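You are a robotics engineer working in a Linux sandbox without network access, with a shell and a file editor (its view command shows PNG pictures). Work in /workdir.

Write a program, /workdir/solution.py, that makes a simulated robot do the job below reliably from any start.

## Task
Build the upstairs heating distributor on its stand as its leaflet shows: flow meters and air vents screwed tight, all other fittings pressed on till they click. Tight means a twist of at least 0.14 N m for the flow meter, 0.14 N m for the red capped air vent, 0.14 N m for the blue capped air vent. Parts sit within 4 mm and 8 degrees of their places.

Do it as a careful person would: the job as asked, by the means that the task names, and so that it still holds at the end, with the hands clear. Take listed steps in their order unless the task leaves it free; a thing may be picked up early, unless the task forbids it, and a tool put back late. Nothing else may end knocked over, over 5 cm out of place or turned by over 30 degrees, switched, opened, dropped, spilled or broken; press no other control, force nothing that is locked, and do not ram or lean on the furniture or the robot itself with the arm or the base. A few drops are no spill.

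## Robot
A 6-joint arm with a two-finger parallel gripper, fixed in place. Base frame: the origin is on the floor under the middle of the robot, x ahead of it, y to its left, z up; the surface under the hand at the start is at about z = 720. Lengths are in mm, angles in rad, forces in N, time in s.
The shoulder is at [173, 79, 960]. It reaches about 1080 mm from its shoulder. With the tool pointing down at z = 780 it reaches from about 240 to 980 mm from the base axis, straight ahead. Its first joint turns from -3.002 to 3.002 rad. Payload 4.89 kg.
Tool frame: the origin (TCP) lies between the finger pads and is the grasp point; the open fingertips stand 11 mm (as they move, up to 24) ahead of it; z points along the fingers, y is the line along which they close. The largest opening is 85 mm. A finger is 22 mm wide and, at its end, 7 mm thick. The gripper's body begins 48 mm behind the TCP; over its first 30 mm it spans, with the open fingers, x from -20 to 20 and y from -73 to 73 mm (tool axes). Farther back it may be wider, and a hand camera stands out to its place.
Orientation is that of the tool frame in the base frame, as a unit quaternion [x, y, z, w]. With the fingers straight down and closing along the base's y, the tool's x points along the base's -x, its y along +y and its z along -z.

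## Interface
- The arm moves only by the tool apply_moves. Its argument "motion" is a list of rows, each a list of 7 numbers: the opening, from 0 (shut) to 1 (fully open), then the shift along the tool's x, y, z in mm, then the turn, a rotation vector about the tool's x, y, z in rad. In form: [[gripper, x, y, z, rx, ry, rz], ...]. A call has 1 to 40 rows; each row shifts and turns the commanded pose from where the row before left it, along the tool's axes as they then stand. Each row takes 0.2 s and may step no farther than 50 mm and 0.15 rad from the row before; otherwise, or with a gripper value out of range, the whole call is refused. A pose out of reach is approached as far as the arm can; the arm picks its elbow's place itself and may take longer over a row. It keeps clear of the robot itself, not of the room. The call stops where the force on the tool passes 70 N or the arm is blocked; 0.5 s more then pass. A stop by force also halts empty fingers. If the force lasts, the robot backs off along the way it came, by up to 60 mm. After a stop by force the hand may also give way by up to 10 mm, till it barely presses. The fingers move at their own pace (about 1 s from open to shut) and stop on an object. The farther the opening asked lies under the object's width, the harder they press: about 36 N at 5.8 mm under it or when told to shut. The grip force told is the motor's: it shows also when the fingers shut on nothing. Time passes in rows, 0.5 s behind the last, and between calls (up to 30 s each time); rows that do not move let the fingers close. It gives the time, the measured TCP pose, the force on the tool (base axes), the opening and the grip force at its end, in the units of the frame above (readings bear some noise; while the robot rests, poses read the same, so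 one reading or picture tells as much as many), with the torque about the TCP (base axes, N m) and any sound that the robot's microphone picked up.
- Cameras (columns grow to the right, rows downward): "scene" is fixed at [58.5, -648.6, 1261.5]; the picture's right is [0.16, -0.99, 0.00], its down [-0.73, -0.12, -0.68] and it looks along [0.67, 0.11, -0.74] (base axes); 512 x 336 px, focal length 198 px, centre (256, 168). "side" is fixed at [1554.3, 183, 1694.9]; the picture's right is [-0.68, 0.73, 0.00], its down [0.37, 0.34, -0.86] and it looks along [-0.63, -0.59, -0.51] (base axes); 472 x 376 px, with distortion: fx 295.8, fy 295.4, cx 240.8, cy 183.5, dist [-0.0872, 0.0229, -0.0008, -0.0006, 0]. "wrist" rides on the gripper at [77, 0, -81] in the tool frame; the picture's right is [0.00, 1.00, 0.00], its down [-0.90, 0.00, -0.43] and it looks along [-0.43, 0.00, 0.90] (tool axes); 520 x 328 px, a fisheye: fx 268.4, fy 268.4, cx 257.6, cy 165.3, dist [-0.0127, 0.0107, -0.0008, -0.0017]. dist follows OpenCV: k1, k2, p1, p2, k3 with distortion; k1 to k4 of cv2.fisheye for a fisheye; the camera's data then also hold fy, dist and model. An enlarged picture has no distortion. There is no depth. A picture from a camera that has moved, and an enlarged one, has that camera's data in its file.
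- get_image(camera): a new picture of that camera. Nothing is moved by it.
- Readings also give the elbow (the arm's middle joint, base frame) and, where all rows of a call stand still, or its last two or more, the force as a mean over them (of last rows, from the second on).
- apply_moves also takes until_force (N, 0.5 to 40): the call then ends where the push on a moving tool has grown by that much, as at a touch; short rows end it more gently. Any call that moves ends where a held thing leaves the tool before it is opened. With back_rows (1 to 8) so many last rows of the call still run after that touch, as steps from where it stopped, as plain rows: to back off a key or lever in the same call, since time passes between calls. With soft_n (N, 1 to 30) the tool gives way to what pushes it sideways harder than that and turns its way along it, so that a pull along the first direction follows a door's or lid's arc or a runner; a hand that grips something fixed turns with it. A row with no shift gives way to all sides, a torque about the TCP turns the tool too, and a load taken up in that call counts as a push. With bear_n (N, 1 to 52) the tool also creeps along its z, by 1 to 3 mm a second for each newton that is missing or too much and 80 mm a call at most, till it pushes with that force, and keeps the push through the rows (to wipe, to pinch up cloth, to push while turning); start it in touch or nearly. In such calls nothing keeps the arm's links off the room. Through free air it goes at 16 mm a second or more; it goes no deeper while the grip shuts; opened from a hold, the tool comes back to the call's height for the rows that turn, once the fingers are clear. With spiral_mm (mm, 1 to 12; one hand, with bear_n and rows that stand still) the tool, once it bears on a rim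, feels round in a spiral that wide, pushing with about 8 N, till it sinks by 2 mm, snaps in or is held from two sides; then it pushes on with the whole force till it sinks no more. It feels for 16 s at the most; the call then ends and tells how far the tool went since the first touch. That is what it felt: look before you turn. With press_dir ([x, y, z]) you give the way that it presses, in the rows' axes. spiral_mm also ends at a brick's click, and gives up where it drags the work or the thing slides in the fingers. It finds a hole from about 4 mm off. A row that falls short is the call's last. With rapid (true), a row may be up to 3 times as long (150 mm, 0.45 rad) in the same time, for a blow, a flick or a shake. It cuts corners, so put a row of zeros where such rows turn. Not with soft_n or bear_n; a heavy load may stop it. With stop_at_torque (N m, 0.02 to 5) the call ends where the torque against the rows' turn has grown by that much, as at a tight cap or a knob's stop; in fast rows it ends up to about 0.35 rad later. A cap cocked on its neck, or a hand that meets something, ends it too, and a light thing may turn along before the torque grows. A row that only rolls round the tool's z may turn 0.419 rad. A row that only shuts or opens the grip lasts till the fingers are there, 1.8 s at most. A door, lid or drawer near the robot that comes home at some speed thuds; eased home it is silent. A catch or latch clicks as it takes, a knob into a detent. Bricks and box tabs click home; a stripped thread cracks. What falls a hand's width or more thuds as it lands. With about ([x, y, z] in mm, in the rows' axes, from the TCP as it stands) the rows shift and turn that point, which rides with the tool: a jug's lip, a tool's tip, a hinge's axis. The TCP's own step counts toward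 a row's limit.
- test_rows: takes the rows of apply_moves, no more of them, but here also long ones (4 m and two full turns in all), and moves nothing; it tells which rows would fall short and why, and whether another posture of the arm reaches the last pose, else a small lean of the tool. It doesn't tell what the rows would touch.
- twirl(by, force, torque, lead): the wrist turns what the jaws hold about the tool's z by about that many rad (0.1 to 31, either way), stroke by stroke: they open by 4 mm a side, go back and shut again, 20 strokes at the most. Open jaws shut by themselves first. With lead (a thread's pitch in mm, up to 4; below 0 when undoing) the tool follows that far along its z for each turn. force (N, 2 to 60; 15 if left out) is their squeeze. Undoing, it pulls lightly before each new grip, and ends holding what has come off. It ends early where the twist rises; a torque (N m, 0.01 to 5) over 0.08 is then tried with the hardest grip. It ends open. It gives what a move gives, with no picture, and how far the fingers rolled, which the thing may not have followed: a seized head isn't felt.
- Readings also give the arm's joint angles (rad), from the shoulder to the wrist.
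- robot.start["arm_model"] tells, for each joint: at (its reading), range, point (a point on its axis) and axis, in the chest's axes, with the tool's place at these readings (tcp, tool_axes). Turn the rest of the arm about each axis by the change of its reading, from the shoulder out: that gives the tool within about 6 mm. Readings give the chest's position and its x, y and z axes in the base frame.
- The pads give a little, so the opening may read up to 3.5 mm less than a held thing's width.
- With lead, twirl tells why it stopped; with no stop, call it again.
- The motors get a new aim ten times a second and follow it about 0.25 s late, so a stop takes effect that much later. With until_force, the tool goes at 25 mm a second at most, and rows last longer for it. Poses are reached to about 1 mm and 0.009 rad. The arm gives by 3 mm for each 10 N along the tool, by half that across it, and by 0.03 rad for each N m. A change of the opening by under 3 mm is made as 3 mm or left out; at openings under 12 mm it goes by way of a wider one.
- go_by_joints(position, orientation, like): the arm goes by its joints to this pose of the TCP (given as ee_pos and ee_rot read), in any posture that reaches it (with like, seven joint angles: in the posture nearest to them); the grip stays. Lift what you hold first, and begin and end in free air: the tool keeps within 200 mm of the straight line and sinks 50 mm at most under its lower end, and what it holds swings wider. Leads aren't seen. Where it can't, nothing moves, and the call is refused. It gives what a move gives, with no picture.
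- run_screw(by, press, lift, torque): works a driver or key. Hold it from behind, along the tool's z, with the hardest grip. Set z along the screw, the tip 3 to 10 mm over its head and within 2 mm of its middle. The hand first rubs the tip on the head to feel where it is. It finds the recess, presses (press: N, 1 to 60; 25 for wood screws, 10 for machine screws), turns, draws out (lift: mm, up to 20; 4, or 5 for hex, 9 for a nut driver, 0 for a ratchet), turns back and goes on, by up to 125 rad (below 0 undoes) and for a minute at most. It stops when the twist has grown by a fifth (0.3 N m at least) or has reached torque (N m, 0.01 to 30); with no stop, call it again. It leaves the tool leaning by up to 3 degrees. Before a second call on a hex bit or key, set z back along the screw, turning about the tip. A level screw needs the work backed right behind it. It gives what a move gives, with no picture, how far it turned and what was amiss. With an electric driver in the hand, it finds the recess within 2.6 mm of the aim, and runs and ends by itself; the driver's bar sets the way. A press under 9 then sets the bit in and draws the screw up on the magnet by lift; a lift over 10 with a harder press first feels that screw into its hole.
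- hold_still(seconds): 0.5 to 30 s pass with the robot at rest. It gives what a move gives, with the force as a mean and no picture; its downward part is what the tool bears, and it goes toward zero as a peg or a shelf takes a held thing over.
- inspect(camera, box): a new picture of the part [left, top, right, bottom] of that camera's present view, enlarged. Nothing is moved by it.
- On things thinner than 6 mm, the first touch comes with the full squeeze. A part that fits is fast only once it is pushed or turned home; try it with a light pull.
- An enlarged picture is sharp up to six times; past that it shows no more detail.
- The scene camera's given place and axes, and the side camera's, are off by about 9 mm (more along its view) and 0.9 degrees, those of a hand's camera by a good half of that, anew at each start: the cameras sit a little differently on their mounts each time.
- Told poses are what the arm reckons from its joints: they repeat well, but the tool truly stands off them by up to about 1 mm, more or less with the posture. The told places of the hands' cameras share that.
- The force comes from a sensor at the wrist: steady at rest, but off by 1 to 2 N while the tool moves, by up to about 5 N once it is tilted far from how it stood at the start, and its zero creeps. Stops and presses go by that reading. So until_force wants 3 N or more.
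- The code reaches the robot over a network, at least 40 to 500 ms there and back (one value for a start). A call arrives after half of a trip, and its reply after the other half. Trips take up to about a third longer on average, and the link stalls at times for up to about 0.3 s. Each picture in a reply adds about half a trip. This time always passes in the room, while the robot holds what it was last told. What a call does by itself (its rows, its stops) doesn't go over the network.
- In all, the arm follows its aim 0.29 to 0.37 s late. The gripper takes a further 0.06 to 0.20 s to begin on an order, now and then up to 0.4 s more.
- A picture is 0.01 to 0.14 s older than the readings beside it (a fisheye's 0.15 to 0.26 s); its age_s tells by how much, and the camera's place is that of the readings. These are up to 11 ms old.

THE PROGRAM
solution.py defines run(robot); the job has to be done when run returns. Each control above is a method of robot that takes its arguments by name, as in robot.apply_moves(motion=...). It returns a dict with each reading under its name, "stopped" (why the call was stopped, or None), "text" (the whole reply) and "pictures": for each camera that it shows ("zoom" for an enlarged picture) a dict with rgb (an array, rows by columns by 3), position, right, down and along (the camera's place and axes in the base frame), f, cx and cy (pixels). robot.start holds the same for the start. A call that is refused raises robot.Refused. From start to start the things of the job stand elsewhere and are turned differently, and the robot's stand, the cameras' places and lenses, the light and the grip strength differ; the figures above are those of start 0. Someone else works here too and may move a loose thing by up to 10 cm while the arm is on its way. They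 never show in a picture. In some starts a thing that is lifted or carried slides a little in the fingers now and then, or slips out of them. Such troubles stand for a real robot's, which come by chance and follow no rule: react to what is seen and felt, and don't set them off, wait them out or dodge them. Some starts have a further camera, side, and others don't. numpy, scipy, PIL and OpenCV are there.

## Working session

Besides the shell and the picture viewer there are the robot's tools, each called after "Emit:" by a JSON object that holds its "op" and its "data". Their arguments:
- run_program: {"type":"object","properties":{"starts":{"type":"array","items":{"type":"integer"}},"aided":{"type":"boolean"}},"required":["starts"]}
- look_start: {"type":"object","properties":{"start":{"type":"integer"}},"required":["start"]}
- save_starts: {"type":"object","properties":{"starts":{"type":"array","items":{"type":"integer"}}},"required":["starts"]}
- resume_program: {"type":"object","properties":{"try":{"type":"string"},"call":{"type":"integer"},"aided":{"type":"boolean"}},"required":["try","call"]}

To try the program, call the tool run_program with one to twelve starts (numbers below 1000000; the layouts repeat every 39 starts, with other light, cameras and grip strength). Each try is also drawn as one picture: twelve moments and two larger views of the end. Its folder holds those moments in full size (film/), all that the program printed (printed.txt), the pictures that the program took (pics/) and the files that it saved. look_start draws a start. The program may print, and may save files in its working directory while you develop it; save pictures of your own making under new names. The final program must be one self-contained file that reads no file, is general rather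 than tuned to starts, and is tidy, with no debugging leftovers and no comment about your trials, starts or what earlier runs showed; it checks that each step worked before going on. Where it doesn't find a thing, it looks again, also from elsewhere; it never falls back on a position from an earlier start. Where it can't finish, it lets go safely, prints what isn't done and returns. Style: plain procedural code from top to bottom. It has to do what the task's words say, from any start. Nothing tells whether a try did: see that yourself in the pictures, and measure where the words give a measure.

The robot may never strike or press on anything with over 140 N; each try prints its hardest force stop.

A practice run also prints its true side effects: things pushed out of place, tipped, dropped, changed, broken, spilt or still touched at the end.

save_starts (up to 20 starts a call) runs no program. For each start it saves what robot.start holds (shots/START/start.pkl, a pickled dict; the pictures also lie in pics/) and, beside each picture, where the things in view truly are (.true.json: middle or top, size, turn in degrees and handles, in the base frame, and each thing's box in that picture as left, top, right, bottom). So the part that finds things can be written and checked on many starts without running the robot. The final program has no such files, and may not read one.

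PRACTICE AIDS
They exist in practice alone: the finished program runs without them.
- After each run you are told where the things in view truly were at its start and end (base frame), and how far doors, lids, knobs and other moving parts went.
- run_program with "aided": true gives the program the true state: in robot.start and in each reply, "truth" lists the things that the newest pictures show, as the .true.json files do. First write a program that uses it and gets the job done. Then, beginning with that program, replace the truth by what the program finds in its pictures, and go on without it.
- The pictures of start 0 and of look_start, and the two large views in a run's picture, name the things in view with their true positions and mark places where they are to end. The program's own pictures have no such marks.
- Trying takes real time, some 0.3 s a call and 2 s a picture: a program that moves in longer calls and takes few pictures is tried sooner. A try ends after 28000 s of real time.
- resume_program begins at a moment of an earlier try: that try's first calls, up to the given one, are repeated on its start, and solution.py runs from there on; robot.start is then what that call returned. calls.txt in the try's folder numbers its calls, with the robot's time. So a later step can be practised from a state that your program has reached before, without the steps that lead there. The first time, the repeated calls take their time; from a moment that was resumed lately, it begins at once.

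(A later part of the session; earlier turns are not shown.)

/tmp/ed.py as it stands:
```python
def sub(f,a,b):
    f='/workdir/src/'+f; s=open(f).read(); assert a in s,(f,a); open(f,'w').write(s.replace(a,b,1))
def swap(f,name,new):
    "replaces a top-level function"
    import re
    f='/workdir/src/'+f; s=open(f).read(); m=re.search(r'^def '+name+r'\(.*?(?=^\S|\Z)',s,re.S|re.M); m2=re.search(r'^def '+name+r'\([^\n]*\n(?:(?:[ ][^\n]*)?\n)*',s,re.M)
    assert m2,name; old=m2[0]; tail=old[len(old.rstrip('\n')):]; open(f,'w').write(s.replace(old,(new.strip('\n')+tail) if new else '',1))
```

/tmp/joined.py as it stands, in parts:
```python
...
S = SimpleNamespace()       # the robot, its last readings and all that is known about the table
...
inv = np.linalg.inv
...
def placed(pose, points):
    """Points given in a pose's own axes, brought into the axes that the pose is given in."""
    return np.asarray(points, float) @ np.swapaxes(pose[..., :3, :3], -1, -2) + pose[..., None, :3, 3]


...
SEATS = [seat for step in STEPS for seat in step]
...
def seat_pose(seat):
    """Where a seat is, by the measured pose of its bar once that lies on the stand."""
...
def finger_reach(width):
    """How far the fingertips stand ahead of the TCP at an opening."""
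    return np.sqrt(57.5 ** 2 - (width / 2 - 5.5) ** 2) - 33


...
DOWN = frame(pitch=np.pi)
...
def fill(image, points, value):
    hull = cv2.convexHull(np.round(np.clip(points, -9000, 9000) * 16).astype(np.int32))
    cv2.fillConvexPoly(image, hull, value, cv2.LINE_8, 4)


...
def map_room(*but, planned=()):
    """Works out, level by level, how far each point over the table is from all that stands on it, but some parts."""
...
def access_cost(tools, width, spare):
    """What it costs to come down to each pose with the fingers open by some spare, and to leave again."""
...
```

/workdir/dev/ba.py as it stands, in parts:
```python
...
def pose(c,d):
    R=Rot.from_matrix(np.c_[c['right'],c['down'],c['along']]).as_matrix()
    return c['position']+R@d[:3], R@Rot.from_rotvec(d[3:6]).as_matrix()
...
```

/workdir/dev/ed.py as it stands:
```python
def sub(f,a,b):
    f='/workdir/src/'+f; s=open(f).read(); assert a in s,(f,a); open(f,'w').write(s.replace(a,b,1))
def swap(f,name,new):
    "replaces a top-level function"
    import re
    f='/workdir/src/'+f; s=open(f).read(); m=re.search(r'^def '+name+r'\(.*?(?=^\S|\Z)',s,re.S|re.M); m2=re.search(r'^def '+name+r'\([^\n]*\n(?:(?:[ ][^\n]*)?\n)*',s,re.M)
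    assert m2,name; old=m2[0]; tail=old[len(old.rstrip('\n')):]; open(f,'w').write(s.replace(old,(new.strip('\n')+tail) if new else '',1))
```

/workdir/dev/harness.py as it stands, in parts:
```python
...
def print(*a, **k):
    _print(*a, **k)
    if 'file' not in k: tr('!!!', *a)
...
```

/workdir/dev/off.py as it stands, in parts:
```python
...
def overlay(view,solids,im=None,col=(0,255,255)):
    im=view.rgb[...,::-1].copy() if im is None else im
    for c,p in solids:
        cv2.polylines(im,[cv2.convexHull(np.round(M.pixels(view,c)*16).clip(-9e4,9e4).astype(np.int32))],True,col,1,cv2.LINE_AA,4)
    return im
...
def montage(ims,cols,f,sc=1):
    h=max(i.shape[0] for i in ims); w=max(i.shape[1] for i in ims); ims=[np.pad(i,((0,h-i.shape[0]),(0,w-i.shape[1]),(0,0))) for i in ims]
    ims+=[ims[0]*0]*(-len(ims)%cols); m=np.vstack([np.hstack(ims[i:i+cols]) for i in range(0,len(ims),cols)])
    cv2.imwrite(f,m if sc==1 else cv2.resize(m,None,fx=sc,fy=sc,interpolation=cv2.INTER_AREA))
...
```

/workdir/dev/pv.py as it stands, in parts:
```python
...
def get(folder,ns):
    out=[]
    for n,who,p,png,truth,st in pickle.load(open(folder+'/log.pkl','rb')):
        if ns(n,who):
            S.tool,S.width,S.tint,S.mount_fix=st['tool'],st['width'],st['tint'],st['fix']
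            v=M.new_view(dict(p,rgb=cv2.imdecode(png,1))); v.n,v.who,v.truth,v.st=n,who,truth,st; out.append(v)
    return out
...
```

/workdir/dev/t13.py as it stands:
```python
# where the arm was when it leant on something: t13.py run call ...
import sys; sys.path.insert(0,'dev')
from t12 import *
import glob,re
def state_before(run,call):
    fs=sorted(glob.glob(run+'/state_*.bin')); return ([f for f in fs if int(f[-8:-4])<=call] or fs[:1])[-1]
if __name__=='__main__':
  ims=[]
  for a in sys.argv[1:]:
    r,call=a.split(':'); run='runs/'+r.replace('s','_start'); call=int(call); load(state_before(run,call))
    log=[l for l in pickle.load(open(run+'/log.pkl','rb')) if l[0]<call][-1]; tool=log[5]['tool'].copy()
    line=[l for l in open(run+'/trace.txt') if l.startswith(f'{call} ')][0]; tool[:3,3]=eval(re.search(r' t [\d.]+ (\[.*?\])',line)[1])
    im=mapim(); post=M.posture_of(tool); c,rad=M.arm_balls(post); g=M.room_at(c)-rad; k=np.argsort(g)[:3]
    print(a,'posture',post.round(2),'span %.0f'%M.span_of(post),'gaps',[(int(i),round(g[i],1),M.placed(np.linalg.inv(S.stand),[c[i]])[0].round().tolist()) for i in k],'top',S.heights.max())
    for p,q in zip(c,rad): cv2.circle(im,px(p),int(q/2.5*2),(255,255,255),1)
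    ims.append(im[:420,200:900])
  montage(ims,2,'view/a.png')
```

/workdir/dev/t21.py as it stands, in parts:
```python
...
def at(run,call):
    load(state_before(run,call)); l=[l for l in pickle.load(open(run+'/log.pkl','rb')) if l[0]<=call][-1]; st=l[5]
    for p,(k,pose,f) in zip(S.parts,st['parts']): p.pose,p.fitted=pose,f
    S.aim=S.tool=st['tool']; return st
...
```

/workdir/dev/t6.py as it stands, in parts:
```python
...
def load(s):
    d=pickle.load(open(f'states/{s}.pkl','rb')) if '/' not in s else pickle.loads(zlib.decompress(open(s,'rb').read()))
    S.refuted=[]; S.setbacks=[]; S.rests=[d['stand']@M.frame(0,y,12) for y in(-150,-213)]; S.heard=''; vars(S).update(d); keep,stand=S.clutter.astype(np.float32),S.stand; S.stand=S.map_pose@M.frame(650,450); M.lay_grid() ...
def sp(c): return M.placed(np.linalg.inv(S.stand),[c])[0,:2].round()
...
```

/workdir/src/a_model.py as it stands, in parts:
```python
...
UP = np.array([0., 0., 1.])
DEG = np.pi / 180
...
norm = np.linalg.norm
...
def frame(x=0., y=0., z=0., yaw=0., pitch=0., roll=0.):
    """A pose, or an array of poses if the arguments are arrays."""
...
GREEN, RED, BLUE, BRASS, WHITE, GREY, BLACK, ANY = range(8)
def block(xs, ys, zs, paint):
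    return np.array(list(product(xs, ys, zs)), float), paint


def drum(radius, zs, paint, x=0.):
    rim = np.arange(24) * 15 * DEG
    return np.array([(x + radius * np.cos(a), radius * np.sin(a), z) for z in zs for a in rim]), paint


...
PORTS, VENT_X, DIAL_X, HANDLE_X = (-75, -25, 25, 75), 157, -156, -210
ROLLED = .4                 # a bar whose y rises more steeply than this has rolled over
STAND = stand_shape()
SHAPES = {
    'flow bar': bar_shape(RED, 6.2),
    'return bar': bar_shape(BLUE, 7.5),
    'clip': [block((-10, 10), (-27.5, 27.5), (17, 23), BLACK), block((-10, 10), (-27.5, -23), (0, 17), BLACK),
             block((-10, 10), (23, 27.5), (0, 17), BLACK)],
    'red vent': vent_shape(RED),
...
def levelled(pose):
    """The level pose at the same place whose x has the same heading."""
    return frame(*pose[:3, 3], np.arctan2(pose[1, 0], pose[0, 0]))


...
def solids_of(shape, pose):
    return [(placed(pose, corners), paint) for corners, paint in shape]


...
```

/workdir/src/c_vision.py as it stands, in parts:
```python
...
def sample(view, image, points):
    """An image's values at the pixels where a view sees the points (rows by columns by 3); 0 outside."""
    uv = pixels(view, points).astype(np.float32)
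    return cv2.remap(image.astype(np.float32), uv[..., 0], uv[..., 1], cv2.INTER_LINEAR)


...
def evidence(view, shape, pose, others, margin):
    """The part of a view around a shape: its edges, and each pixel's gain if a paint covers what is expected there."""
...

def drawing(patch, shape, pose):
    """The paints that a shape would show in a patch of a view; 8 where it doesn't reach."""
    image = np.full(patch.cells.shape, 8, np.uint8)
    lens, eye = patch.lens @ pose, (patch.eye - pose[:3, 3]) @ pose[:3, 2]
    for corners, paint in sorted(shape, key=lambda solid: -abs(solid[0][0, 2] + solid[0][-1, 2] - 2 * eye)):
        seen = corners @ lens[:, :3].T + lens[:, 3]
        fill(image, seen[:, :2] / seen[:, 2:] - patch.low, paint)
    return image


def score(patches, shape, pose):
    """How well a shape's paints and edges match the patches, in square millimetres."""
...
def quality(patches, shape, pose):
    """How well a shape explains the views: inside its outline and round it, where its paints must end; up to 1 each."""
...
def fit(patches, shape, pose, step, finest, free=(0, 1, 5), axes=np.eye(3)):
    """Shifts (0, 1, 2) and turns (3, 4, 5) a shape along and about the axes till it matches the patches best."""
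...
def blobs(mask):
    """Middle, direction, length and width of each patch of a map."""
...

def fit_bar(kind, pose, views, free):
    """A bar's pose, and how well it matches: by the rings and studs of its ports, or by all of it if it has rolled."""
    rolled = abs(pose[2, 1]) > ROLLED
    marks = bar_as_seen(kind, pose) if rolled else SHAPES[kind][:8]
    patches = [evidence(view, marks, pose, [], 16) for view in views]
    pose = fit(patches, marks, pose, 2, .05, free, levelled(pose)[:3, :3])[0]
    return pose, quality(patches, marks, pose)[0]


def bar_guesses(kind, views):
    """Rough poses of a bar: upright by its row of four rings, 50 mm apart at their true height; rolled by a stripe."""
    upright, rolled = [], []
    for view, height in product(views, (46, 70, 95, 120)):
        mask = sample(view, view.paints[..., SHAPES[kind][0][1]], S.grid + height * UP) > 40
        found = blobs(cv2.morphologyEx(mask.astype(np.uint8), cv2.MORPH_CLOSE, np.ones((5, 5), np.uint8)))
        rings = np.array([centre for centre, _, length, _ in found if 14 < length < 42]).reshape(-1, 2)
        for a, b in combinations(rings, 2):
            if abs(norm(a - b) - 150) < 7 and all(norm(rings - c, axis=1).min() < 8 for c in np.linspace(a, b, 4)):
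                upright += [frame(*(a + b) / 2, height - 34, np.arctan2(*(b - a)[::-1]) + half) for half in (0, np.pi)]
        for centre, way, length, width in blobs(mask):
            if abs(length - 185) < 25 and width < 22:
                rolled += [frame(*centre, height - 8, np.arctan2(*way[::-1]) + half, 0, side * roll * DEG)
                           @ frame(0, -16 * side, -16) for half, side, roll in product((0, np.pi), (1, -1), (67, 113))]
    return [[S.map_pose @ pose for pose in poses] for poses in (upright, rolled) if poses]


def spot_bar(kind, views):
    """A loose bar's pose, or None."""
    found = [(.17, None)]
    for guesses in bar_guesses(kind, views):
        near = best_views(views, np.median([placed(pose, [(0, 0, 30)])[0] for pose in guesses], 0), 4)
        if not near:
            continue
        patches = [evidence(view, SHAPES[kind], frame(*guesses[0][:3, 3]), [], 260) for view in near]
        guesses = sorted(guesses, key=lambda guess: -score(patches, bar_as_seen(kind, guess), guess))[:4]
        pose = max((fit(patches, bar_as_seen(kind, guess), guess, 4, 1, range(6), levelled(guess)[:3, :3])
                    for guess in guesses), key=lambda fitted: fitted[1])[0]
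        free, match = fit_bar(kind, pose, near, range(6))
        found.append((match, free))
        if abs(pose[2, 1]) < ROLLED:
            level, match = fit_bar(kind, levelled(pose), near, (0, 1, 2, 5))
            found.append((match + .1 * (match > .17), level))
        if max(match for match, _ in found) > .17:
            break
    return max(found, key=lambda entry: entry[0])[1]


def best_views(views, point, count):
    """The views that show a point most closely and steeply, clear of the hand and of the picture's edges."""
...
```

View /workdir/view/a.png

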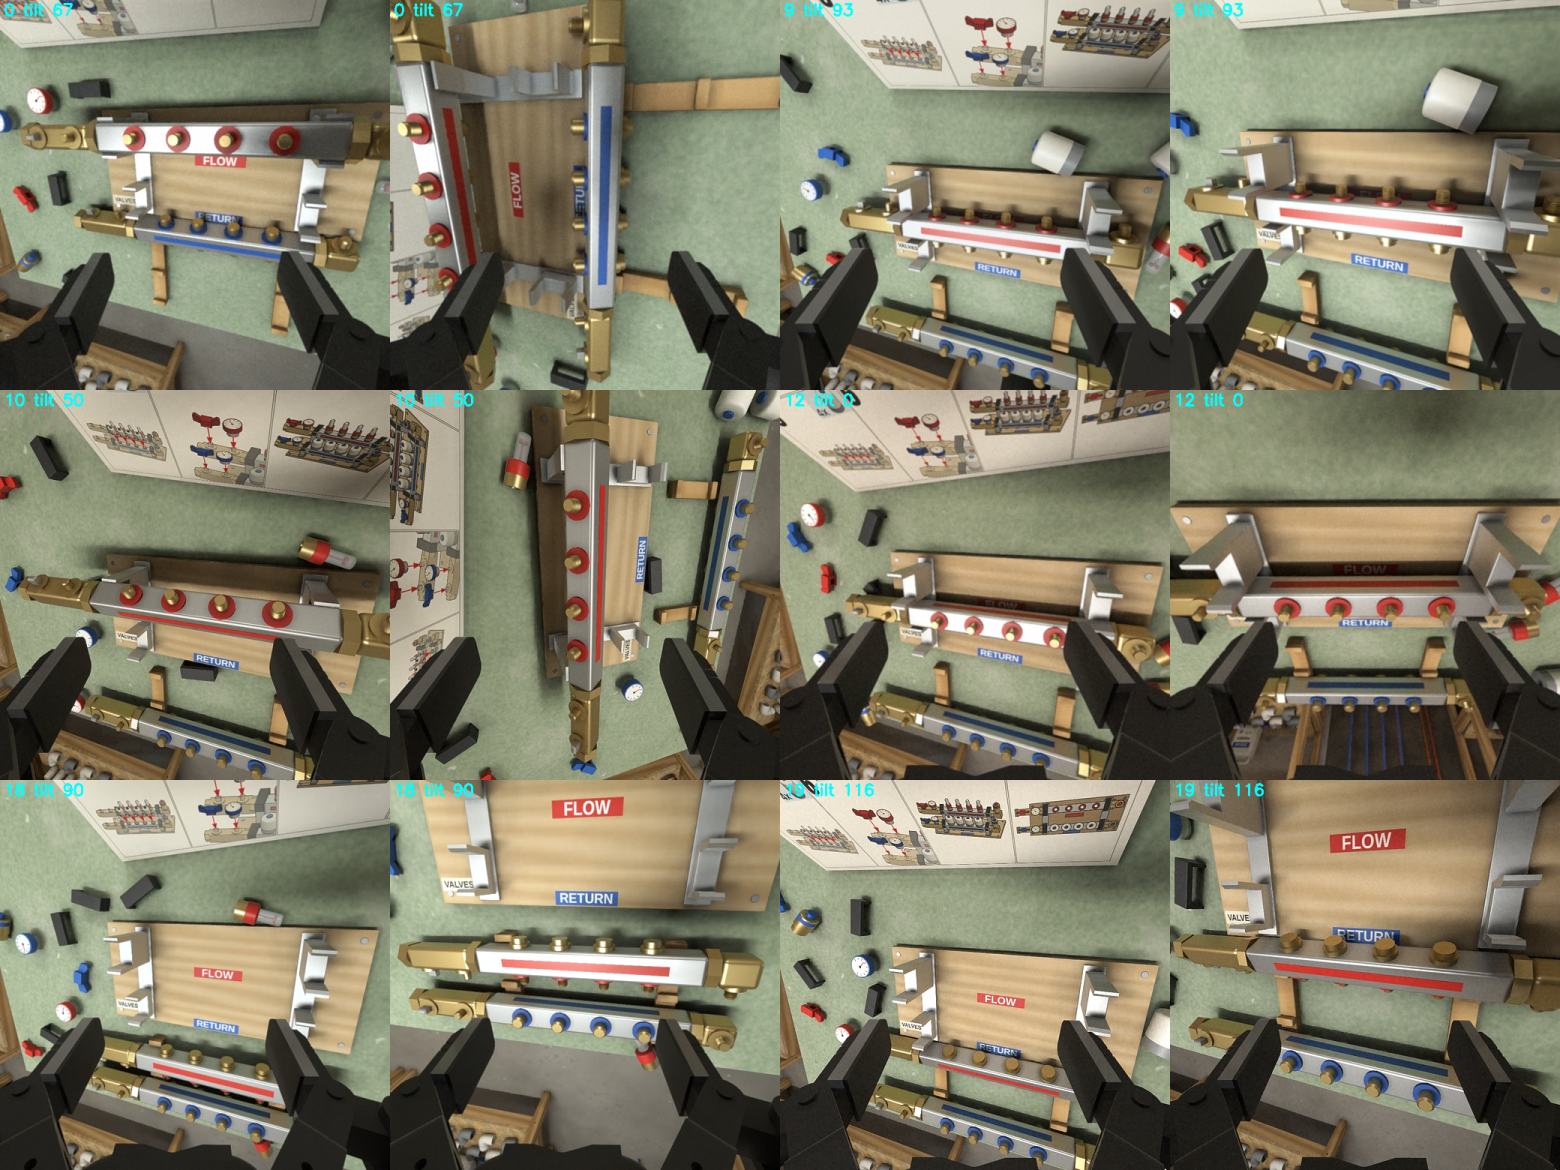

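```bash
cd /workdir && cat > dev/t39.py <<'E'
# greatest lean of the hand about the bar's axis over each support
import sys; sys.path.insert(0,'dev')
from t12 import *
F=M.frame
def leans(y,z,w=32,x=-50):
    out=[]
    for side in (1,-1):     # wrist toward +y, -y
        best=-1
        for a in range(0,66,5):
            T=np.array([S.stand@F(0,y,z,yaw=h)@F(x)@F(yaw=-h)@F(roll=-side*a*M.DEG)@F(yaw=s)@M.DOWN@F(z=4-M.finger_reach(w)) for h in (0,np.pi) for s in (0,np.pi)])
            c=M.access_cost(T,w,9).reshape(2,2).min(1)
            if c.max()<20: best=a
        out.append(best)
    return '%2d/%2d'%tuple(out)
for s in sys.argv[1:]:
    load(s); r=M.placed(np.linalg.inv(S.stand),[M.SHOULDER])[0,:2].round(); bars=S.parts[:2]
    for b in bars:
        q=M.placed(np.linalg.inv(b.pose),S.grid); S.clutter[(abs(q[...,1])<32)&(q[...,0]>-260)&(q[...,0]<195)&(abs(abs(q[...,0])-102)>14)&(S.clutter<70)]=0
    ys=[sp(b.pose[:3,3])[1] for b in bars]
    M.map_room(bars[0]); txt=f'{s:>2} robot {r} bars {ys} | flow: cradles '+leans(45,95)+' '+leans(-45,63)+' rest '+leans(ys[0],33)+' beside '+leans(-99,20)
    bars[0].pose=M.seat_pose(M.SEATS[0]); M.map_room(bars[1])
    print(txt,'| return: cradle',leans(-45,63),'rests',leans(-150,33),leans(-213,33),'beside',leans(-99,20),flush=True)
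E
python dev/t39.py $(seq 0 6) $(seq 8 38)
```

```text
 0 robot [   7. -717.] bars [np.float64(-150.0), np.float64(-214.0)] | flow: cradles 20/55 40/50 rest 55/20 beside 10/30 | return: cradle 20/50 rests 55/35 60/25 beside 10/30
 1 robot [-108.  648.] bars [np.float64(-151.0), np.float64(-213.0)] | flow: cradles 25/50 35/35 rest 35/15 beside 10/25 | return: cradle 20/35 rests 30/15 35/ 5 beside 10/25
 2 robot [-109.  647.] bars [np.float64(-151.0), np.float64(-214.0)] | flow: cradles 25/50 35/35 rest 35/15 beside 10/25 | return: cradle 20/35 rests 30/15 35/ 5 beside 10/25
 3 robot [-57. 647.] bars [np.float64(-151.0), np.float64(-214.0)] | flow: cradles 20/50 35/35 rest 35/15 beside 10/25 | return: cradle 20/35 rests 35/15 35/ 5 beside 10/25
 4 robot [-252. -599.] bars [np.float64(-151.0), np.float64(-213.0)] | flow: cradles 35/60 55/45 rest 55/20 beside 10/30 | return: cradle 20/45 rests 55/25 60/10 beside 10/30
 5 robot [-260.  596.] bars [np.float64(-151.0), np.float64(-214.0)] | flow: cradles 25/50 35/35 rest 35/15 beside 10/25 | return: cradle 20/35 rests 35/15 35/ 5 beside 10/25
 6 robot [-58. 647.] bars [np.float64(-151.0), np.float64(-214.0)] | flow: cradles 20/50 35/35 rest 35/15 beside 10/25 | return: cradle 20/35 rests 35/15 35/ 5 beside 10/25
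 8 robot [-109.  598.] bars [np.float64(-151.0), np.float64(-214.0)] | flow: cradles 25/60 35/40 rest 35/20 beside 10/30 | return: cradle 20/40 rests 35/20 35/10 beside 10/30
 9 robot [-58. 647.] bars [np.float64(-151.0), np.float64(-214.0)] | flow: cradles 20/50 30/35 rest 35/15 beside 10/25 | return: cradle 20/35 rests 35/15 35/ 5 beside 10/25
10 robot [-156.  596.] bars [np.float64(-151.0), np.float64(-214.0)] | flow: cradles 30/55 40/40 rest 35/20 beside 10/30 | return: cradle 20/40 rests 30/20 35/10 beside 10/30
11 robot [-159.  547.] bars [np.float64(-150.0), np.float64(-214.0)] | flow: cradles 25/65 35/45 rest 35/20 beside 10/30 | return: cradle 20/45 rests 30/30 35/15 beside 10/30
12 robot [-208.  598.] bars [np.float64(-150.0), np.float64(-214.0)] | flow: cradles 25/55 35/35 rest 35/20 beside -1/25 | return: cradle 20/35 rests 30/20 35/ 5 beside -1/25
13 robot [-210.  647.] bars [np.float64(-150.0), np.float64(-214.0)] | flow: cradles 25/45 35/30 rest 35/10 beside 10/20 | return: cradle 20/30 rests 30/10 35/ 0 beside 10/20
14 robot [-209.  598.] bars [np.float64(-151.0), np.float64(-214.0)] | flow: cradles 25/55 40/35 rest 35/20 beside -1/-1 | return: cradle 20/35 rests 30/20 35/10 beside -1/-1
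15 robot [-109.  598.] bars [np.float64(-150.0), np.float64(-278.0)] | flow: cradles 20/60 30/40 rest 35/25 beside 10/30 | return: cradle 20/40 rests 35/25 35/10 beside 10/30
16 robot [-208.  597.] bars [np.float64(-151.0), np.float64(-214.0)] | flow: cradles 25/55 40/35 rest 35/20 beside 10/25 | return: cradle 20/35 rests 30/20 35/10 beside 10/25
17 robot [-108.  696.] bars [np.float64(-150.0), np.float64(-214.0)] | flow: cradles 20/40 30/25 rest 35/ 5 beside 10/15 | return: cradle 20/25 rests 30/ 5 35/-1 beside 10/15
18 robot [-100. -650.] bars [np.float64(-150.0), np.float64(-214.0)] | flow: cradles 30/60 50/45 rest 55/20 beside 10/30 | return: cradle 20/45 rests 55/20 60/10 beside 10/30
19 robot [-57. 697.] bars [np.float64(-150.0), np.float64(-214.0)] | flow: cradles 25/40 35/25 rest 35/10 beside 10/15 | return: cradle 20/25 rests 35/10 35/-1 beside 10/15
20 robot [-159.  696.] bars [np.float64(-151.0), np.float64(-214.0)] | flow: cradles 25/40 35/20 rest 35/ 5 beside 10/15 | return: cradle 20/20 rests 30/ 5 35/-1 beside 10/15
21 robot [-259.  597.] bars [np.float64(-151.0), np.float64(-214.0)] | flow: cradles 25/50 35/35 rest 35/15 beside 10/25 | return: cradle 20/35 rests 35/15 35/ 5 beside 10/25
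22 robot [-107.  697.] bars [np.float64(-151.0), np.float64(-214.0)] | flow: cradles 20/40 30/25 rest 35/ 5 beside 10/15 | return: cradle 20/25 rests 30/ 5 35/-1 beside 10/15
23 robot [-209.  647.] bars [np.float64(-151.0), np.float64(-214.0)] | flow: cradles 15/45 30/30 rest 35/10 beside 10/20 | return: cradle 20/30 rests 30/10 35/ 0 beside 10/20
24 robot [-159.  597.] bars [np.float64(-150.0), np.float64(-214.0)] | flow: cradles 25/60 35/40 rest 35/20 beside 10/30 | return: cradle 20/40 rests 30/20 35/10 beside 10/30
25 robot [-108.  597.] bars [np.float64(-151.0), np.float64(-214.0)] | flow: cradles 20/60 35/40 rest 35/20 beside 10/30 | return: cradle 20/40 rests 35/20 35/10 beside 10/30
26 robot [-157.  598.] bars [np.float64(-150.0), np.float64(-214.0)] | flow: cradles 25/60 35/40 rest 35/20 beside 10/30 | return: cradle 20/40 rests 30/20 35/10 beside 10/30
27 robot [-108.  598.] bars [np.float64(-150.0), np.float64(-214.0)] | flow: cradles 20/60 30/40 rest 35/20 beside 10/30 | return: cradle 20/40 rests 35/20 35/10 beside 10/30
28 robot [-59. 596.] bars [np.float64(-151.0), np.float64(-214.0)] | flow: cradles 20/60 35/40 rest 35/20 beside 10/30 | return: cradle 20/40 rests 35/25 35/10 beside 10/30
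29 robot [-58. 698.] bars [np.float64(-151.0), np.float64(-213.0)] | flow: cradles 20/40 30/25 rest 35/ 5 beside 10/15 | return: cradle 20/25 rests 35/ 5 35/-1 beside 10/15
30 robot [-160.  697.] bars [np.float64(-151.0), np.float64(-214.0)] | flow: cradles 20/35 30/20 rest 35/ 5 beside 10/15 | return: cradle 20/20 rests 30/ 5 35/-1 beside 10/15
31 robot [-109.  647.] bars [np.float64(-151.0), np.float64(-214.0)] | flow: cradles 10/50 25/30 rest 35/15 beside 10/25 | return: cradle 20/30 rests 30/15 35/ 5 beside 10/25
32 robot [-58. 598.] bars [np.float64(-151.0), np.float64(-214.0)] | flow: cradles 20/60 30/40 rest 35/20 beside 10/30 | return: cradle 20/40 rests 35/25 35/15 beside 10/30
33 robot [ -48. -701.] bars [np.float64(-151.0), np.float64(-214.0)] | flow: cradles 25/60 40/50 rest 55/20 beside 10/30 | return: cradle 20/50 rests 55/30 60/20 beside 10/30
34 robot [-158.  647.] bars [np.float64(-151.0), np.float64(-214.0)] | flow: cradles 25/50 40/30 rest 35/15 beside 10/20 | return: cradle 20/30 rests 30/15 35/ 0 beside 10/20
35 robot [-209.  647.] bars [np.float64(-151.0), np.float64(-214.0)] | flow: cradles 25/45 40/30 rest 35/10 beside 10/20 | return: cradle 20/30 rests 30/10 35/ 0 beside 10/20
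36 robot [-201.  630.] bars [np.float64(-151.0), np.float64(-214.0)] | flow: cradles 25/50 35/30 rest 35/15 beside 10/20 | return: cradle 20/30 rests 30/15 35/ 5 beside 10/20
37 robot [-208.  647.] bars [np.float64(-150.0), np.float64(-214.0)] | flow: cradles 25/45 35/30 rest 35/10 beside 10/20 | return: cradle 20/30 rests 30/10 35/ 0 beside 10/20
38 robot [-58. 598.] bars [np.float64(-151.0), np.float64(-214.0)] | flow: cradles 20/60 30/40 rest 35/20 beside 10/30 | return: cradle 20/40 rests 35/25 35/15 beside 10/30
```

```bash
cd /workdir && cat dev/tv.py; python dev/tv.py runs/038_start14 80 150 | cut -c1-230
```

```text
# compact trace: tv.py folder [from] [to]
import sys,re
a=int(sys.argv[2]) if len(sys.argv)>2 else 0; b=int(sys.argv[3]) if len(sys.argv)>3 else 1e9; n=0; out=''
for l in open(sys.argv[1]+'/trace.txt'):
    l=re.sub(r' +',' ',l.rstrip()); m=re.match(r'(\d+) (\S+)',l)
    if m: n=int(m[1])
    if not a<=n<=b: continue
    l=re.sub(r' hardest press of base, trunk or arm so far: \d+ N| stops so far: \d+','',l).replace('stopped in row 3: it sank and bears again, or is held from two sides; the commanded pose is now the measured one','SANK').replace('truth-belief ','').replace('[ ','[').replace(' ]',']')
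    if l.startswith('==='): out+='\n='+l[14:].split(' cpu')[0]
    elif l.startswith('---'): out+=f'\n  {n} '+re.sub(r' -?[\d.]+\]',']',l[9:]).replace('cost ','c').replace('swing ','sw')
    elif l.startswith('!!!'): out+=f'\n  {n} '+l
    elif l.startswith(' recheck'): out+=(f' | rc{n} '+('' if 'True' in l else 'FALSE ')+(l.split(':')[-1] if 'truth' not in l else '')) if ('False' in l or '-v' in sys.argv) else ''
    elif l.startswith(' above'): out+=' ^'+l[7:]
    elif l.startswith(' bar'): out+='\n '+l[:4]+l[4:9]+l[l.index('['):].split(' yaw')[0]
    elif m:
        if 'bring/picture' in l and 'no truth' not in l: out+=' | hand'+l.split(':')[-1].replace(' vs ','/')
        if 'take/grip' in l: out+=' w'+l.split(' w ')[1]
        if 'heard' in l: out+=' '+l[l.index('heard'):][:40]
        if 'left' in l.split(' w ')[-1] : out+=f' [{n} {m[2]} LEFT]'
        if 'lead' in l: out+=f'\n     {n} twirl z'+re.search(r'([\d.]+)\] F',l)[1]+l.split(' w ')[1][:230]
        if 'spiral' in l: out+=' spiral'+l.split(' w ')[1].replace('the tool went since the first touch:','')
print(out)
 w31.9
  81 !!! TEST DROP 1
  82 !!! Setback: the return bar left the fingers.
  87 !!! search return bar (array([-33.3, -233.3, 34.2]), 'return bar: [-3.3 4.2 -1.2] yaw 45.0 vs -45 tilt 70 vs 69')
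  89 return bar to spot c39.0 w 32 16 sw180 from [-33.9 -233.5] to [0.4 -221.2] ^-0.3 w31.9 ^-0.7
  103 !!! search return bar (array([-33.7, -236.1, 37.4]), 'return bar: [-3. 3.4 -2.4] yaw 45.0 vs -45 tilt 62 vs 67')
  105 return bar to spot c39.3 w 32 16 sw180 from [-34.4 -236.4] to [0.4 -221.2] ^0.1 w34.4 ^4.7
  119 !!! search return bar (array([-33.6, -235.5, 36.5]), 'return bar: [-2.6 4. -2.5] yaw 45.0 vs -45 tilt 64 vs 63')
  121 return bar to spot c17.9 w 44 16 sw0 from [-33.5 -235.7] to [0.4 -208.8] ^-0.0 w44.5 ^0.1
  135 !!! search return bar (array([-34.5, -212. , 36.6]), 'return bar: [-0.4 2. -6.6] yaw 45.0 vs 45 tilt 0 vs 0')
  137 return bar final c0.0 w 32 16 sw0 from [-34.3 -211.4] to [-0. -45.] ^-0.2 w31.9 ^0.8
```

```bash
cd /workdir && python dev/tv.py runs/038_start6 80 200 | grep -v 'look_at\|picture' | cut -c1-200; python dev/tv.py runs/038_start12 55 150 | grep -v 'look_at\|picture' | cut -c1-200
```

```text
 w32.1
  81 !!! TEST DROP 2
  82 !!! Setback: the return bar left the fingers.
  87 !!! search return bar (array([-34.7, -91.5, 25.3]), 'return bar: [5.8 -5.1 -4.3] yaw 45.0 vs 135 tilt 120 vs 57')
  89 return bar to spot c41.9 w 32 16 sw0 from [-35.3 -92.5] to [0.2 -220.2] ^-0.3 w33.9 ^12.9 ^3.3
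  104 !!! search return bar (array([33.1, -224.6, 29.]), 'return bar: [3.8 -3.9 4.] yaw -135.0 vs 135 tilt 122 vs 112')
  106 return bar to spot c39.7 w 32 16 sw180 from [32.9 -225.1] to [0.2 -220.2] ^-0.4 w32.1 ^-4.3
  120 !!! search return bar (array([-33.3, -236.8, 36.]), 'return bar: [-1.8 2.6 -1.] yaw 45.0 vs -45 tilt 59 vs 64')
  122 return bar to spot c40.0 w 32 16 sw180 from [-34.7 -237.1] to [0.2 -220.2] ^0.3 w33.9 ^0.7
  136 !!! search return bar (array([-33.1, -236.4, 35.9]), 'return bar: [-1.6 2.3 -0.9] yaw 45.0 vs -45 tilt 61 vs 63')
  138 return bar to spot c40.1 w 32 16 sw180 from [-34. -237.] to [0.2 -220.2] ^-0.3 w32.1 ^-3.3
  152 !!! search return bar (array([-33.3, -236.8, 36.7]), 'return bar: [-1.8 2.7 -1.7] yaw 45.0 vs -45 tilt 56 vs 57')
  154 return bar to spot c17.8 w 44 16 sw0 from [-33.2 -236.3] to [0.2 -205.3] ^0.2 w44.4 ^-1.7
  168 !!! search return bar (array([-33.8, -206.1, 33.6]), 'return bar: [0.2 1.3 -3.6] yaw 45.0 vs 45 tilt 0 vs 0')
  170 return bar final c0.0 w 32 16 sw0 from [-34.4 -205.8] to [-0. -45.] ^0.3 w32.1 [176 work_on/take/back_off LEFT]
  176 !!! Setback: the return bar left the fingers.
  181 !!! search return bar (array([-33.6, -230.1, 32.1]), 'return bar: [-2.9 4.1 0.9] yaw 44.0 vs -46 tilt 74 vs 73')
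  182 !!! Not done. Still to be put on: return bar, clip, clip, clip, clip, blue vent, red vent, meter, meter, meter, meter, actuator, actuator, actuator, actuator, blue handle, red handle, blue dial,
  182 !!! filled 1 t 418.4 cpu 76 wall 588

  57 !!! search flow bar (array([-34.4, 47.8, 98.8]), 'flow bar: [1.4 -0.8 -3.8] yaw 45.0 vs 135 tilt 50 vs 54')
  59 flow bar final c9.0 w 32 16 sw0 from [-34.6 48.6] to [0. 45.] ^-0.1 w43.7 w58.1
  65 !!! Setback: the fingers did not shut on the flow bar as they should.
  70 !!! search flow bar (array([-34.5, 47.9, 100.5]), 'flow bar: [1.5 -0.8 -5.5] yaw 45.0 vs 134 tilt 50 vs 54')
  72 flow bar final c9.2 w 32 16 sw15 from [-33.5 48.8] to [0. 45.] ^-0.0 w43.7 w58.1
  78 !!! Setback: the fingers did not shut on the flow bar as they should.
  83 !!! search flow bar (array([-34.2, 47.8, 99.1]), 'flow bar: [1.2 -0.9 -4.1] yaw 45.0 vs 135 tilt 50 vs 58')
  85 flow bar final c10.5 w 32 16 sw22 from [-34.8 47.7] to [0. 45.] ^-0.1 w42.7 w58.3
  91 !!! Setback: the fingers did not shut on the flow bar as they should.
  96 !!! search flow bar (array([-34. , 48.9, 98.9]), 'flow bar: [1.8 -1.9 -3.9] yaw 45.0 vs 135 tilt 49 vs 50')
  98 flow bar final c8.5 w 32 16 sw22 from [-33.7 49.8] to [0. 45.] ^-0.2 w44.4 w58.8
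  104 !!! Setback: the fingers did not shut on the flow bar as they should.
  109 !!! search flow bar (array([-33.8, 48.4, 98.2]), 'flow bar: [1.3 -1.7 -3.2] yaw 45.0 vs 135 tilt 49 vs 52')
  111 flow bar final c9.3 w 32 16 sw30 from [-33.3 48.6] to [0. 45.] ^-0.1 w43.9 w58.3
  117 !!! Setback: the fingers did not shut on the flow bar as they should.
  122 !!! search flow bar (array([-34.1, 48.1, 97.6]), 'flow bar: [1.4 -1.2 -2.6] yaw 45.0 vs 135 tilt 49 vs 54')
  124 flow bar final c10.4 w 32 16 sw38 from [-34. 48.3] to [0. 45.] ^0.2 w43.7 w58.1
  130 !!! Setback: the fingers did not shut on the flow bar as they should.
  135 !!! search flow bar (array([-34.1, 48.4, 97.4]), 'flow bar: [1.6 -0.4 -2.4] yaw 45.0 vs 135 tilt 49 vs 51')
= 135 return bar
  139 clip to spot c17.2 w 55 16 sw22 from [-25.8 -94.3] to [-20. -140.] ^0.1 w54.5 ^0.2
```

```bash
cd /workdir && cp -r src /tmp/src_before_bars && cat > /tmp/e1.py <<'E'
import sys; sys.path.insert(0,'dev')
from ed import *
swap('a_model.py','bar_as_seen','''
def bar_as_seen(kind):
    """A bar's shape with the outlets under it and the stripes on its sides."""
    return (SHAPES[kind] + [drum(9, (-12, 0), BRASS, x) for x in PORTS]
            + [block((-92.5, 92.5), (16 * side, 16.3 * side), (10.5, 21.5), SHAPES[kind][0][1]) for side in (-1, 1)])
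''')
swap('c_vision.py','drawing','''
def drawing(patch, shape, pose):
    """The paints that a shape would show in a patch of a view; 8 where it doesn't reach."""
    image = np.full(patch.cells.shape, 8, np.uint8)
    lens, eye = patch.lens @ pose, (patch.eye - pose[:3, 3]) @ pose[:3, :3]
    across = np.array([0, shape is not STAND, 1])       # the axes along which its solids can hide each other
    for corners, paint in sorted(shape, key=lambda solid: -(solid[0].sum(0) / len(solid[0]) - eye) ** 2 @ across):
        seen = corners @ lens[:, :3].T + lens[:, 3]
        fill(image, seen[:, :2] / seen[:, 2:] - patch.low, paint)
    return image
''')
swap('c_vision.py','fit_bar','''
def fit_bar(kind, pose, views, free):
    """A bar's pose, and how well it matches: by the rings and studs of its ports, or by all of it if it has rolled."""
    rolled = abs(pose[2, 1]) > ROLLED
    marks = bar_as_seen(kind) if rolled else SHAPES[kind][:8]
    patches = [evidence(view, marks, pose, solids_of(STAND[:4], S.stand) if rolled else [], 16) for view in views]
    pose = fit(patches, marks, pose, 2, .05, free, levelled(pose)[:3, :3])[0]
    return pose, quality(patches, marks, pose)[0]
''')
swap('c_vision.py','bar_guesses','''
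def bar_guesses(kind, views):
    """Rough poses of a bar, rolled about its four rings (50 mm apart at their true height) and about a stripe."""
    rows, stripes = [], []
    for view, height in product(views, (35, 55, 75, 95, 115)):
        mask = sample(view, view.paints[..., SHAPES[kind][0][1]], S.grid + height * UP) > 40
        found = blobs(cv2.morphologyEx(mask.astype(np.uint8), cv2.MORPH_CLOSE, np.ones((5, 5), np.uint8)))
        rings = np.array([centre for centre, _, length, _ in found if 14 < length < 42]).reshape(-1, 2)
        for a, b in combinations(rings, 2):
            if abs(norm(a - b) - 150) < 7 and all(norm(rings - c, axis=1).min() < 8 for c in np.linspace(a, b, 4)):
                rows.append(frame(*(a + b) / 2, height, np.arctan2(*(b - a)[::-1])))
        stripes += [frame(*centre, height, np.arctan2(*way[::-1])) for centre, way, length, width in blobs(mask)
                    if abs(length - 185) < 20 and width < 22]
    half, roll = (angles.ravel() * DEG for angles in np.meshgrid((0, 180), (0, 45, -45, 67, -67, 90, -90, 113, -113)))
    about_rings = (frame(yaw=half, roll=roll) @ frame(z=-34))[:6]
    about_stripe = (frame(yaw=half, roll=roll) @ frame(0, -16 * np.sign(roll), -16))[2:]
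    return [(S.map_pose @ np.array(lines)[:, None] @ turns).reshape(-1, 4, 4)
            for lines, turns in ((rows, about_rings), (stripes, about_stripe)) if lines]
''')
swap('c_vision.py','spot_bar','''
def spot_bar(kind, views):
    """A loose bar's pose, or None."""
    shape, groups = bar_as_seen(kind), bar_guesses(kind, views)
    centre = np.median(placed(groups[0], [(0, 0, 30)]), (0, 1)) if groups else None
    near = groups and best_views(views, centre, 4)
    if not near:
        return None
    patches = [evidence(view, shape, frame(*centre), solids_of(STAND[:4], S.stand), 200) for view in near]
    fits = []
    for guesses in groups:
        guesses = guesses[np.argsort([-score(patches, shape, guess) for guess in guesses])]
        distinct = np.sort(np.unique(np.rint(2 * guesses[:, 2, 1:3]), True, axis=0)[1])
        fits += [fit(patches, shape, guess, 4, 1, range(6), levelled(guess)[:3, :3]) for guess in guesses[distinct[:3]]]
    pose = max(fits, key=lambda fitted: fitted[1])[0]
    S.dbg = fits, patches
    upright = abs(pose[2, 1]) < ROLLED
    pose, match = fit_bar(kind, levelled(pose) if upright else pose, near, (0, 1, 2, 5) if upright else range(6))
    S.match = match
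    return pose if match > .17 else None
''')
E
python /tmp/e1.py; cat > dev/t40.py <<'E'
# bar spotting on the saved cases
import sys; sys.path.insert(0,'dev')
from t21 import *
C=pickle.load(open('states/bars.pkl','rb'))
def err(pose,t):
    if pose is None: return 'None'
    c=M.placed(pose,[(-34,0,17)])[0]; e=(np.array(t['centre'])-c)@S.stand[:3,:3]
    return f"roll {np.degrees(np.arctan2(pose[2,1],pose[2,2])):4.0f} ({np.degrees(np.arccos(pose[2,2].clip(-1,1)))-t['tilt']:3.0f}) e {e.round().astype(int)}"
def case(i):
    c=C[i]; at(c['run'],c['far'][-1]); V=get(c['run'],lambda n,w:n in c['far']+c['close']); S.mount_fix=V[0].st['fix']
    return c,[v for v in V if v.n in c['far']],[v for v in V if v.n in c['close']]
if __name__=='__main__':
    exec(' '.join(a[2:] for a in sys.argv if a[:2]=='x='))
    ims=[]
    for i in [int(a) for a in sys.argv[1:] if a.isdigit()] or range(len(C)):
        c,far,close=case(i); t=time.time(); S.match=0; pose=M.spot_bar(c['kind'],far); txt=f"{i:2} tilt {c['truth']['tilt']:3} {err(pose,c['truth'])} m {S.match:.2f} t {time.time()-t:.0f}"
        if pose is not None and close:
            p2,m=M.fit_bar(c['kind'],pose,far+close,range(6)); txt+=f" | all {err(p2,c['truth'])} m {m:.2f}"
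            p2,m=M.fit_bar(c['kind'],pose,close[:1],(0,1,3,5)); txt+=f" | one {err(p2,c['truth'])} m {m:.2f}"
        print(txt,flush=True)
        if '-p' in sys.argv:
            print([(err(p,c['truth']),round(v)) for p,v in S.dbg[0]])
            for v in (far+close)[:4]: ims.append(overlay(v,M.solids_of(M.bar_as_seen(c['kind']),max(S.dbg[0],key=lambda f:f[1])[0])))
    if ims: montage(ims,4,'view/a.png',.9)
E
(python dev/t40.py $(seq 0 20) > /tmp/a.txt 2>&1 & python dev/t40.py $(seq 21 41) > /tmp/b.txt 2>&1; wait); cat /tmp/a.txt /tmp/b.txt
```

```text
 0 tilt  67 roll  -64 ( -3) e [2 0 0] m 0.71 t 1 | all roll  -64 ( -3) e [2 0 0] m 0.67 | one roll  -65 ( -2) e [ 2 -1  0] m 0.63
 1 tilt  66 roll  -69 (  3) e [ 0 -3 -4] m 0.72 t 1 | all roll  -69 (  3) e [ 0 -3 -4] m 0.76 | one roll  -72 (  6) e [ 1 -3 -4] m 0.75
 2 tilt  68 roll  -67 ( -1) e [ 1 -2  1] m 0.76 t 2 | all roll  -69 (  1) e [ 1 -1 -1] m 0.78 | one roll  -67 ( -1) e [2 0 1] m 0.79
 3 tilt  67 roll  -66 ( -1) e [ 0 -2  0] m 0.75 t 2 | all roll  -67 ( -0) e [ 1 -1 -1] m 0.79 | one roll  -66 ( -1) e [1 0 0] m 0.79
Traceback (most recent call last):
  File "/workdir/dev/t40.py", line 16, in <module>
    c,far,close=case(i); t=time.time(); S.match=0; pose=M.spot_bar(c['kind'],far); txt=f"{i:2} tilt {c['truth']['tilt']:3} {err(pose,c['truth'])} m {S.match:.2f} t {time.time()-t:.0f}"
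                ~~~~^^^
  File "/workdir/dev/t40.py", line 10, in case
    c=C[i]; at(c['run'],c['far'][-1]); V=get(c['run'],lambda n,w:n in c['far']+c['close']); S.mount_fix=V[0].st['fix']
            ~~^^^^^^^^^^^^^^^^^^^^^^^
  File "/workdir/dev/t21.py", line 5, in at
    load(state_before(run,call)); l=[l for l in pickle.load(open(run+'/log.pkl','rb')) if l[0]<=call][-1]; st=l[5]
         ~~~~~~~~~~~~^^^^^^^^^^
  File "/workdir/dev/t13.py", line 6, in state_before
    fs=sorted(glob.glob(run+'/state_*.bin')); return ([f for f in fs if int(f[-8:-4])<=call] or fs[:1])[-1]
                                                     ~~~~~~~~~~~~~~~~~~~~~~~~~~~~~~~~~~~~~~~~~~~~~~~~~~^^^^
IndexError: list index out of range
21 tilt  47 roll   53 (  6) e [ 2 -4 -3] m 0.55 t 2 | all roll   46 ( -1) e [ 1 -2  2] m 0.58 | one roll   45 ( -2) e [ 0 -1 -3] m 0.54
22 tilt  46 roll   45 ( -1) e [ 0 -2  1] m 0.60 t 2 | all roll   44 ( -2) e [ 0 -2  1] m 0.64 | one roll   43 ( -3) e [ 0 -1  1] m 0.62
23 tilt   0 None m 0.13 t 1
24 tilt   0 roll    0 (  0) e [ 0 -1  1] m 0.80 t 2 | all roll   -2 (  2) e [ 0 -1  1] m 0.82 | one roll   -1 (  1) e [ 1 -1  1] m 0.81
25 tilt   0 roll   51 ( 51) e [-1 -1 11] m 0.33 t 1 | all roll   52 ( 52) e [ 1 -2 14] m 0.06 | one roll   49 ( 49) e [ 3 -2 11] m 0.01
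26 tilt   0 roll    0 (  0) e [ 2  0 -1] m 0.63 t 1 | all roll   -2 (  2) e [2 1 0] m 0.71 | one roll    1 (  1) e [ 1  0 -1] m 0.65
27 tilt   0 roll    0 (  0) e [1 1 2] m 0.48 t 6 | all roll   -0 (  0) e [1 1 0] m 0.49 | one roll    0 (  0) e [-1  1  2] m 0.54
28 tilt  79 roll   77 ( -2) e [ 1 -2 -3] m 0.70 t 1 | all roll   78 ( -1) e [ 0 -1 -1] m 0.76 | one roll   77 ( -2) e [ 0  0 -3] m 0.79
29 tilt  90 roll   92 (  2) e [ 0 -1  1] m 0.77 t 1 | all roll   91 (  1) e [ 0 -1  0] m 0.76 | one roll   92 (  2) e [ 0 -1  1] m 0.71
30 tilt  16 roll   24 (  8) e [ 0 -2  2] m 0.70 t 2 | all roll   17 (  1) e [ 0 -1  1] m 0.78 | one roll   21 (  5) e [ 1 -2  2] m 0.76
31 tilt   0 None m 0.00 t 0
32 tilt   0 roll    0 (  0) e [ 0 -1  1] m 0.57 t 3 | all roll    1 (  1) e [1 0 1] m 0.69 | one roll   -0 (  0) e [0 0 1] m 0.50
33 tilt  63 roll  -60 ( -3) e [0 1 3] m 0.78 t 2 | all roll  -60 ( -3) e [1 1 3] m 0.81 | one roll  -58 ( -5) e [0 1 3] m 0.82
34 tilt   0 roll    0 (  0) e [ 0 -1  1] m 0.58 t 2 | all roll   -1 (  1) e [ 0 -1  0] m 0.68 | one roll   -1 (  1) e [ 0 -1  1] m 0.63
35 tilt   0 roll    0 (  0) e [ 0 -1  0] m 0.81 t 3 | all roll   -7 (  7) e [1 2 0] m 0.81 | one roll   -6 (  6) e [1 2 0] m 0.73
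36 tilt 120 roll  121 (  1) e [ 1 -1  2] m 0.81 t 1 | all roll  121 (  1) e [ 1 -1  2] m 0.78 | one roll  121 (  1) e [ 1 -1  2] m 0.80
37 tilt 122 roll  117 ( -5) e [1 0 0] m 0.75 t 1 | all roll  116 ( -6) e [1 0 0] m 0.73 | one roll  117 ( -5) e [0 0 0] m 0.71
38 tilt  59 roll   62 (  3) e [ 1 -2  0] m 0.75 t 1 | all roll   61 (  2) e [ 2 -2  1] m 0.75 | one roll   60 (  1) e [ 2 -1  0] m 0.77
39 tilt   0 roll    0 (  0) e [1 1 1] m 0.55 t 1 | all roll   -0 (  0) e [1 1 1] m 0.67 | one roll    1 (  1) e [2 0 1] m 0.54
40 tilt  74 roll   71 ( -3) e [1 1 6] m 0.77 t 1
41 tilt 115 roll  121 (  6) e [1 0 3] m 0.81 t 1 | all roll  121 (  6) e [-1 -2  0] m 0.84 | one roll  121 (  6) e [-2 -2  3] m 0.85
```

```bash
cd /workdir && python - <<'E'
import sys; sys.path.insert(0,'dev')
from ed import *
sub('../dev/t13.py',"fs=sorted(glob.glob(run+'/state_*.bin'));","fs=sorted(glob.glob(run+'/state_*.bin') or glob.glob('runs/033_start83/state_*.bin'));")
E
(python dev/t40.py $(seq 4 20) > /tmp/a.txt 2>&1 & python dev/t40.py 23 25 31 -p > /tmp/b.txt 2>&1; wait); cat /tmp/a.txt /tmp/b.txt
```

```text
 4 tilt  67 roll  -64 ( -3) e [2 0 1] m 0.72 t 1 | all roll  -64 ( -3) e [2 0 1] m 0.74 | one roll  -64 ( -3) e [2 0 1] m 0.75
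 5 tilt  67 roll  -65 ( -2) e [3 1 2] m 0.76 t 1 | all roll  -65 ( -2) e [2 0 0] m 0.66 | one roll  -62 ( -5) e [ 3 -1  2] m 0.62
 6 tilt  59 roll  -57 ( -2) e [0 0 0] m 0.76 t 1 | all roll  -57 ( -2) e [ 1 -1  0] m 0.80 | one roll  -55 ( -4) e [1 0 0] m 0.78
 7 tilt   0 roll    0 (  0) e [ 0  0 -1] m 0.48 t 3 | all roll    0 (  0) e [ 0  0 -1] m 0.63 | one roll    2 (  2) e [ 0  1 -1] m 0.65
 8 tilt  99 roll  108 (  9) e [ 1 -2  1] m 0.84 t 1 | all roll  107 (  8) e [ 1 -2  1] m 0.77 | one roll  104 (  5) e [ 0 -1  1] m 0.72
 9 tilt  93 roll  -81 (-12) e [ 1 -1 -1] m 0.31 t 2 | all roll  -80 (-13) e [ 1 -1 -1] m 0.31 | one roll  -80 (-13) e [ 0 -1 -1] m 0.30
10 tilt  50 roll  -45 ( -5) e [ 0  0 -2] m 0.58 t 1 | all roll  -45 ( -5) e [ 0  0 -2] m 0.60 | one roll  -44 ( -6) e [ 0  0 -2] m 0.56
11 tilt  49 roll  -46 ( -3) e [0 1 0] m 0.61 t 2 | all roll  -46 ( -3) e [1 1 0] m 0.61 | one roll  -46 ( -3) e [0 1 0] m 0.00
12 tilt   0 None m 0.15 t 1
13 tilt   0 roll    0 (  0) e [ 1  1 -1] m 0.71 t 3 | all roll    4 (  4) e [ 0  0 -1] m 0.75 | one roll    4 (  4) e [ 0 -1 -1] m 0.67
14 tilt  70 roll   68 ( -2) e [ 1 -1 -3] m 0.77 t 1 | all roll   68 ( -2) e [ 1 -1 -3] m 0.78 | one roll   70 (  0) e [ 0  0 -3] m 0.79
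15 tilt  62 roll   66 (  4) e [1 0 1] m 0.72 t 1 | all roll   63 (  1) e [1 0 0] m 0.77 | one roll   62 ( -0) e [1 0 1] m 0.79
16 tilt  64 roll   63 ( -1) e [1 0 0] m 0.72 t 1 | all roll   63 ( -1) e [1 0 0] m 0.75 | one roll   62 ( -2) e [1 0 0] m 0.77
17 tilt   0 roll    0 (  0) e [ 1  1 -1] m 0.56 t 2 | all roll    0 (  0) e [1 1 0] m 0.68 | one roll   -1 (  1) e [ 1  2 -1] m 0.65
18 tilt  90 roll   89 ( -1) e [ 7  9 12] m 0.85 t 1 | all roll   86 ( -4) e [1 2 6] m 0.68 | one roll   91 (  1) e [ 0  3 12] m 0.69
19 tilt 116 roll  122 (  6) e [1 0 1] m 0.76 t 1 | all roll  121 (  5) e [ 1 -1  0] m 0.83 | one roll  119 (  3) e [-1  0  1] m 0.86
20 tilt  90 roll   71 (-19) e [-73 -27 -33] m 0.60 t 1 | all roll   71 (-19) e [-72 -27 -33] m 0.15 | one roll   66 (-24) e [-74 -18 -33] m 0.56
23 tilt   0 None m 0.13 t 1
[('roll  -40 ( 40) e [1 3 2]', 5403), ('roll  -65 ( 65) e [ 1 -1 -3]', 5742), ('roll  110 (110) e [4 1 3]', 5575)]
25 tilt   0 roll   51 ( 51) e [-1 -1 11] m 0.33 t 1 | all roll   52 ( 52) e [ 1 -2 14] m 0.06 | one roll   49 ( 49) e [ 3 -2 11] m 0.01
[('roll   50 ( 50) e [ 1 -1 23]', 5253), ('roll   68 ( 68) e [15 -2 26]', 5062), ('roll -114 (114) e [15 -4 27]', 4479)]
31 tilt   0 None m 0.00 t 0
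[('roll   50 ( 50) e [-419 -128    6]', 5253), ('roll   68 ( 68) e [-428 -117    9]', 5062), ('roll -114 (114) e [-427 -116   10]', 4479)]
```

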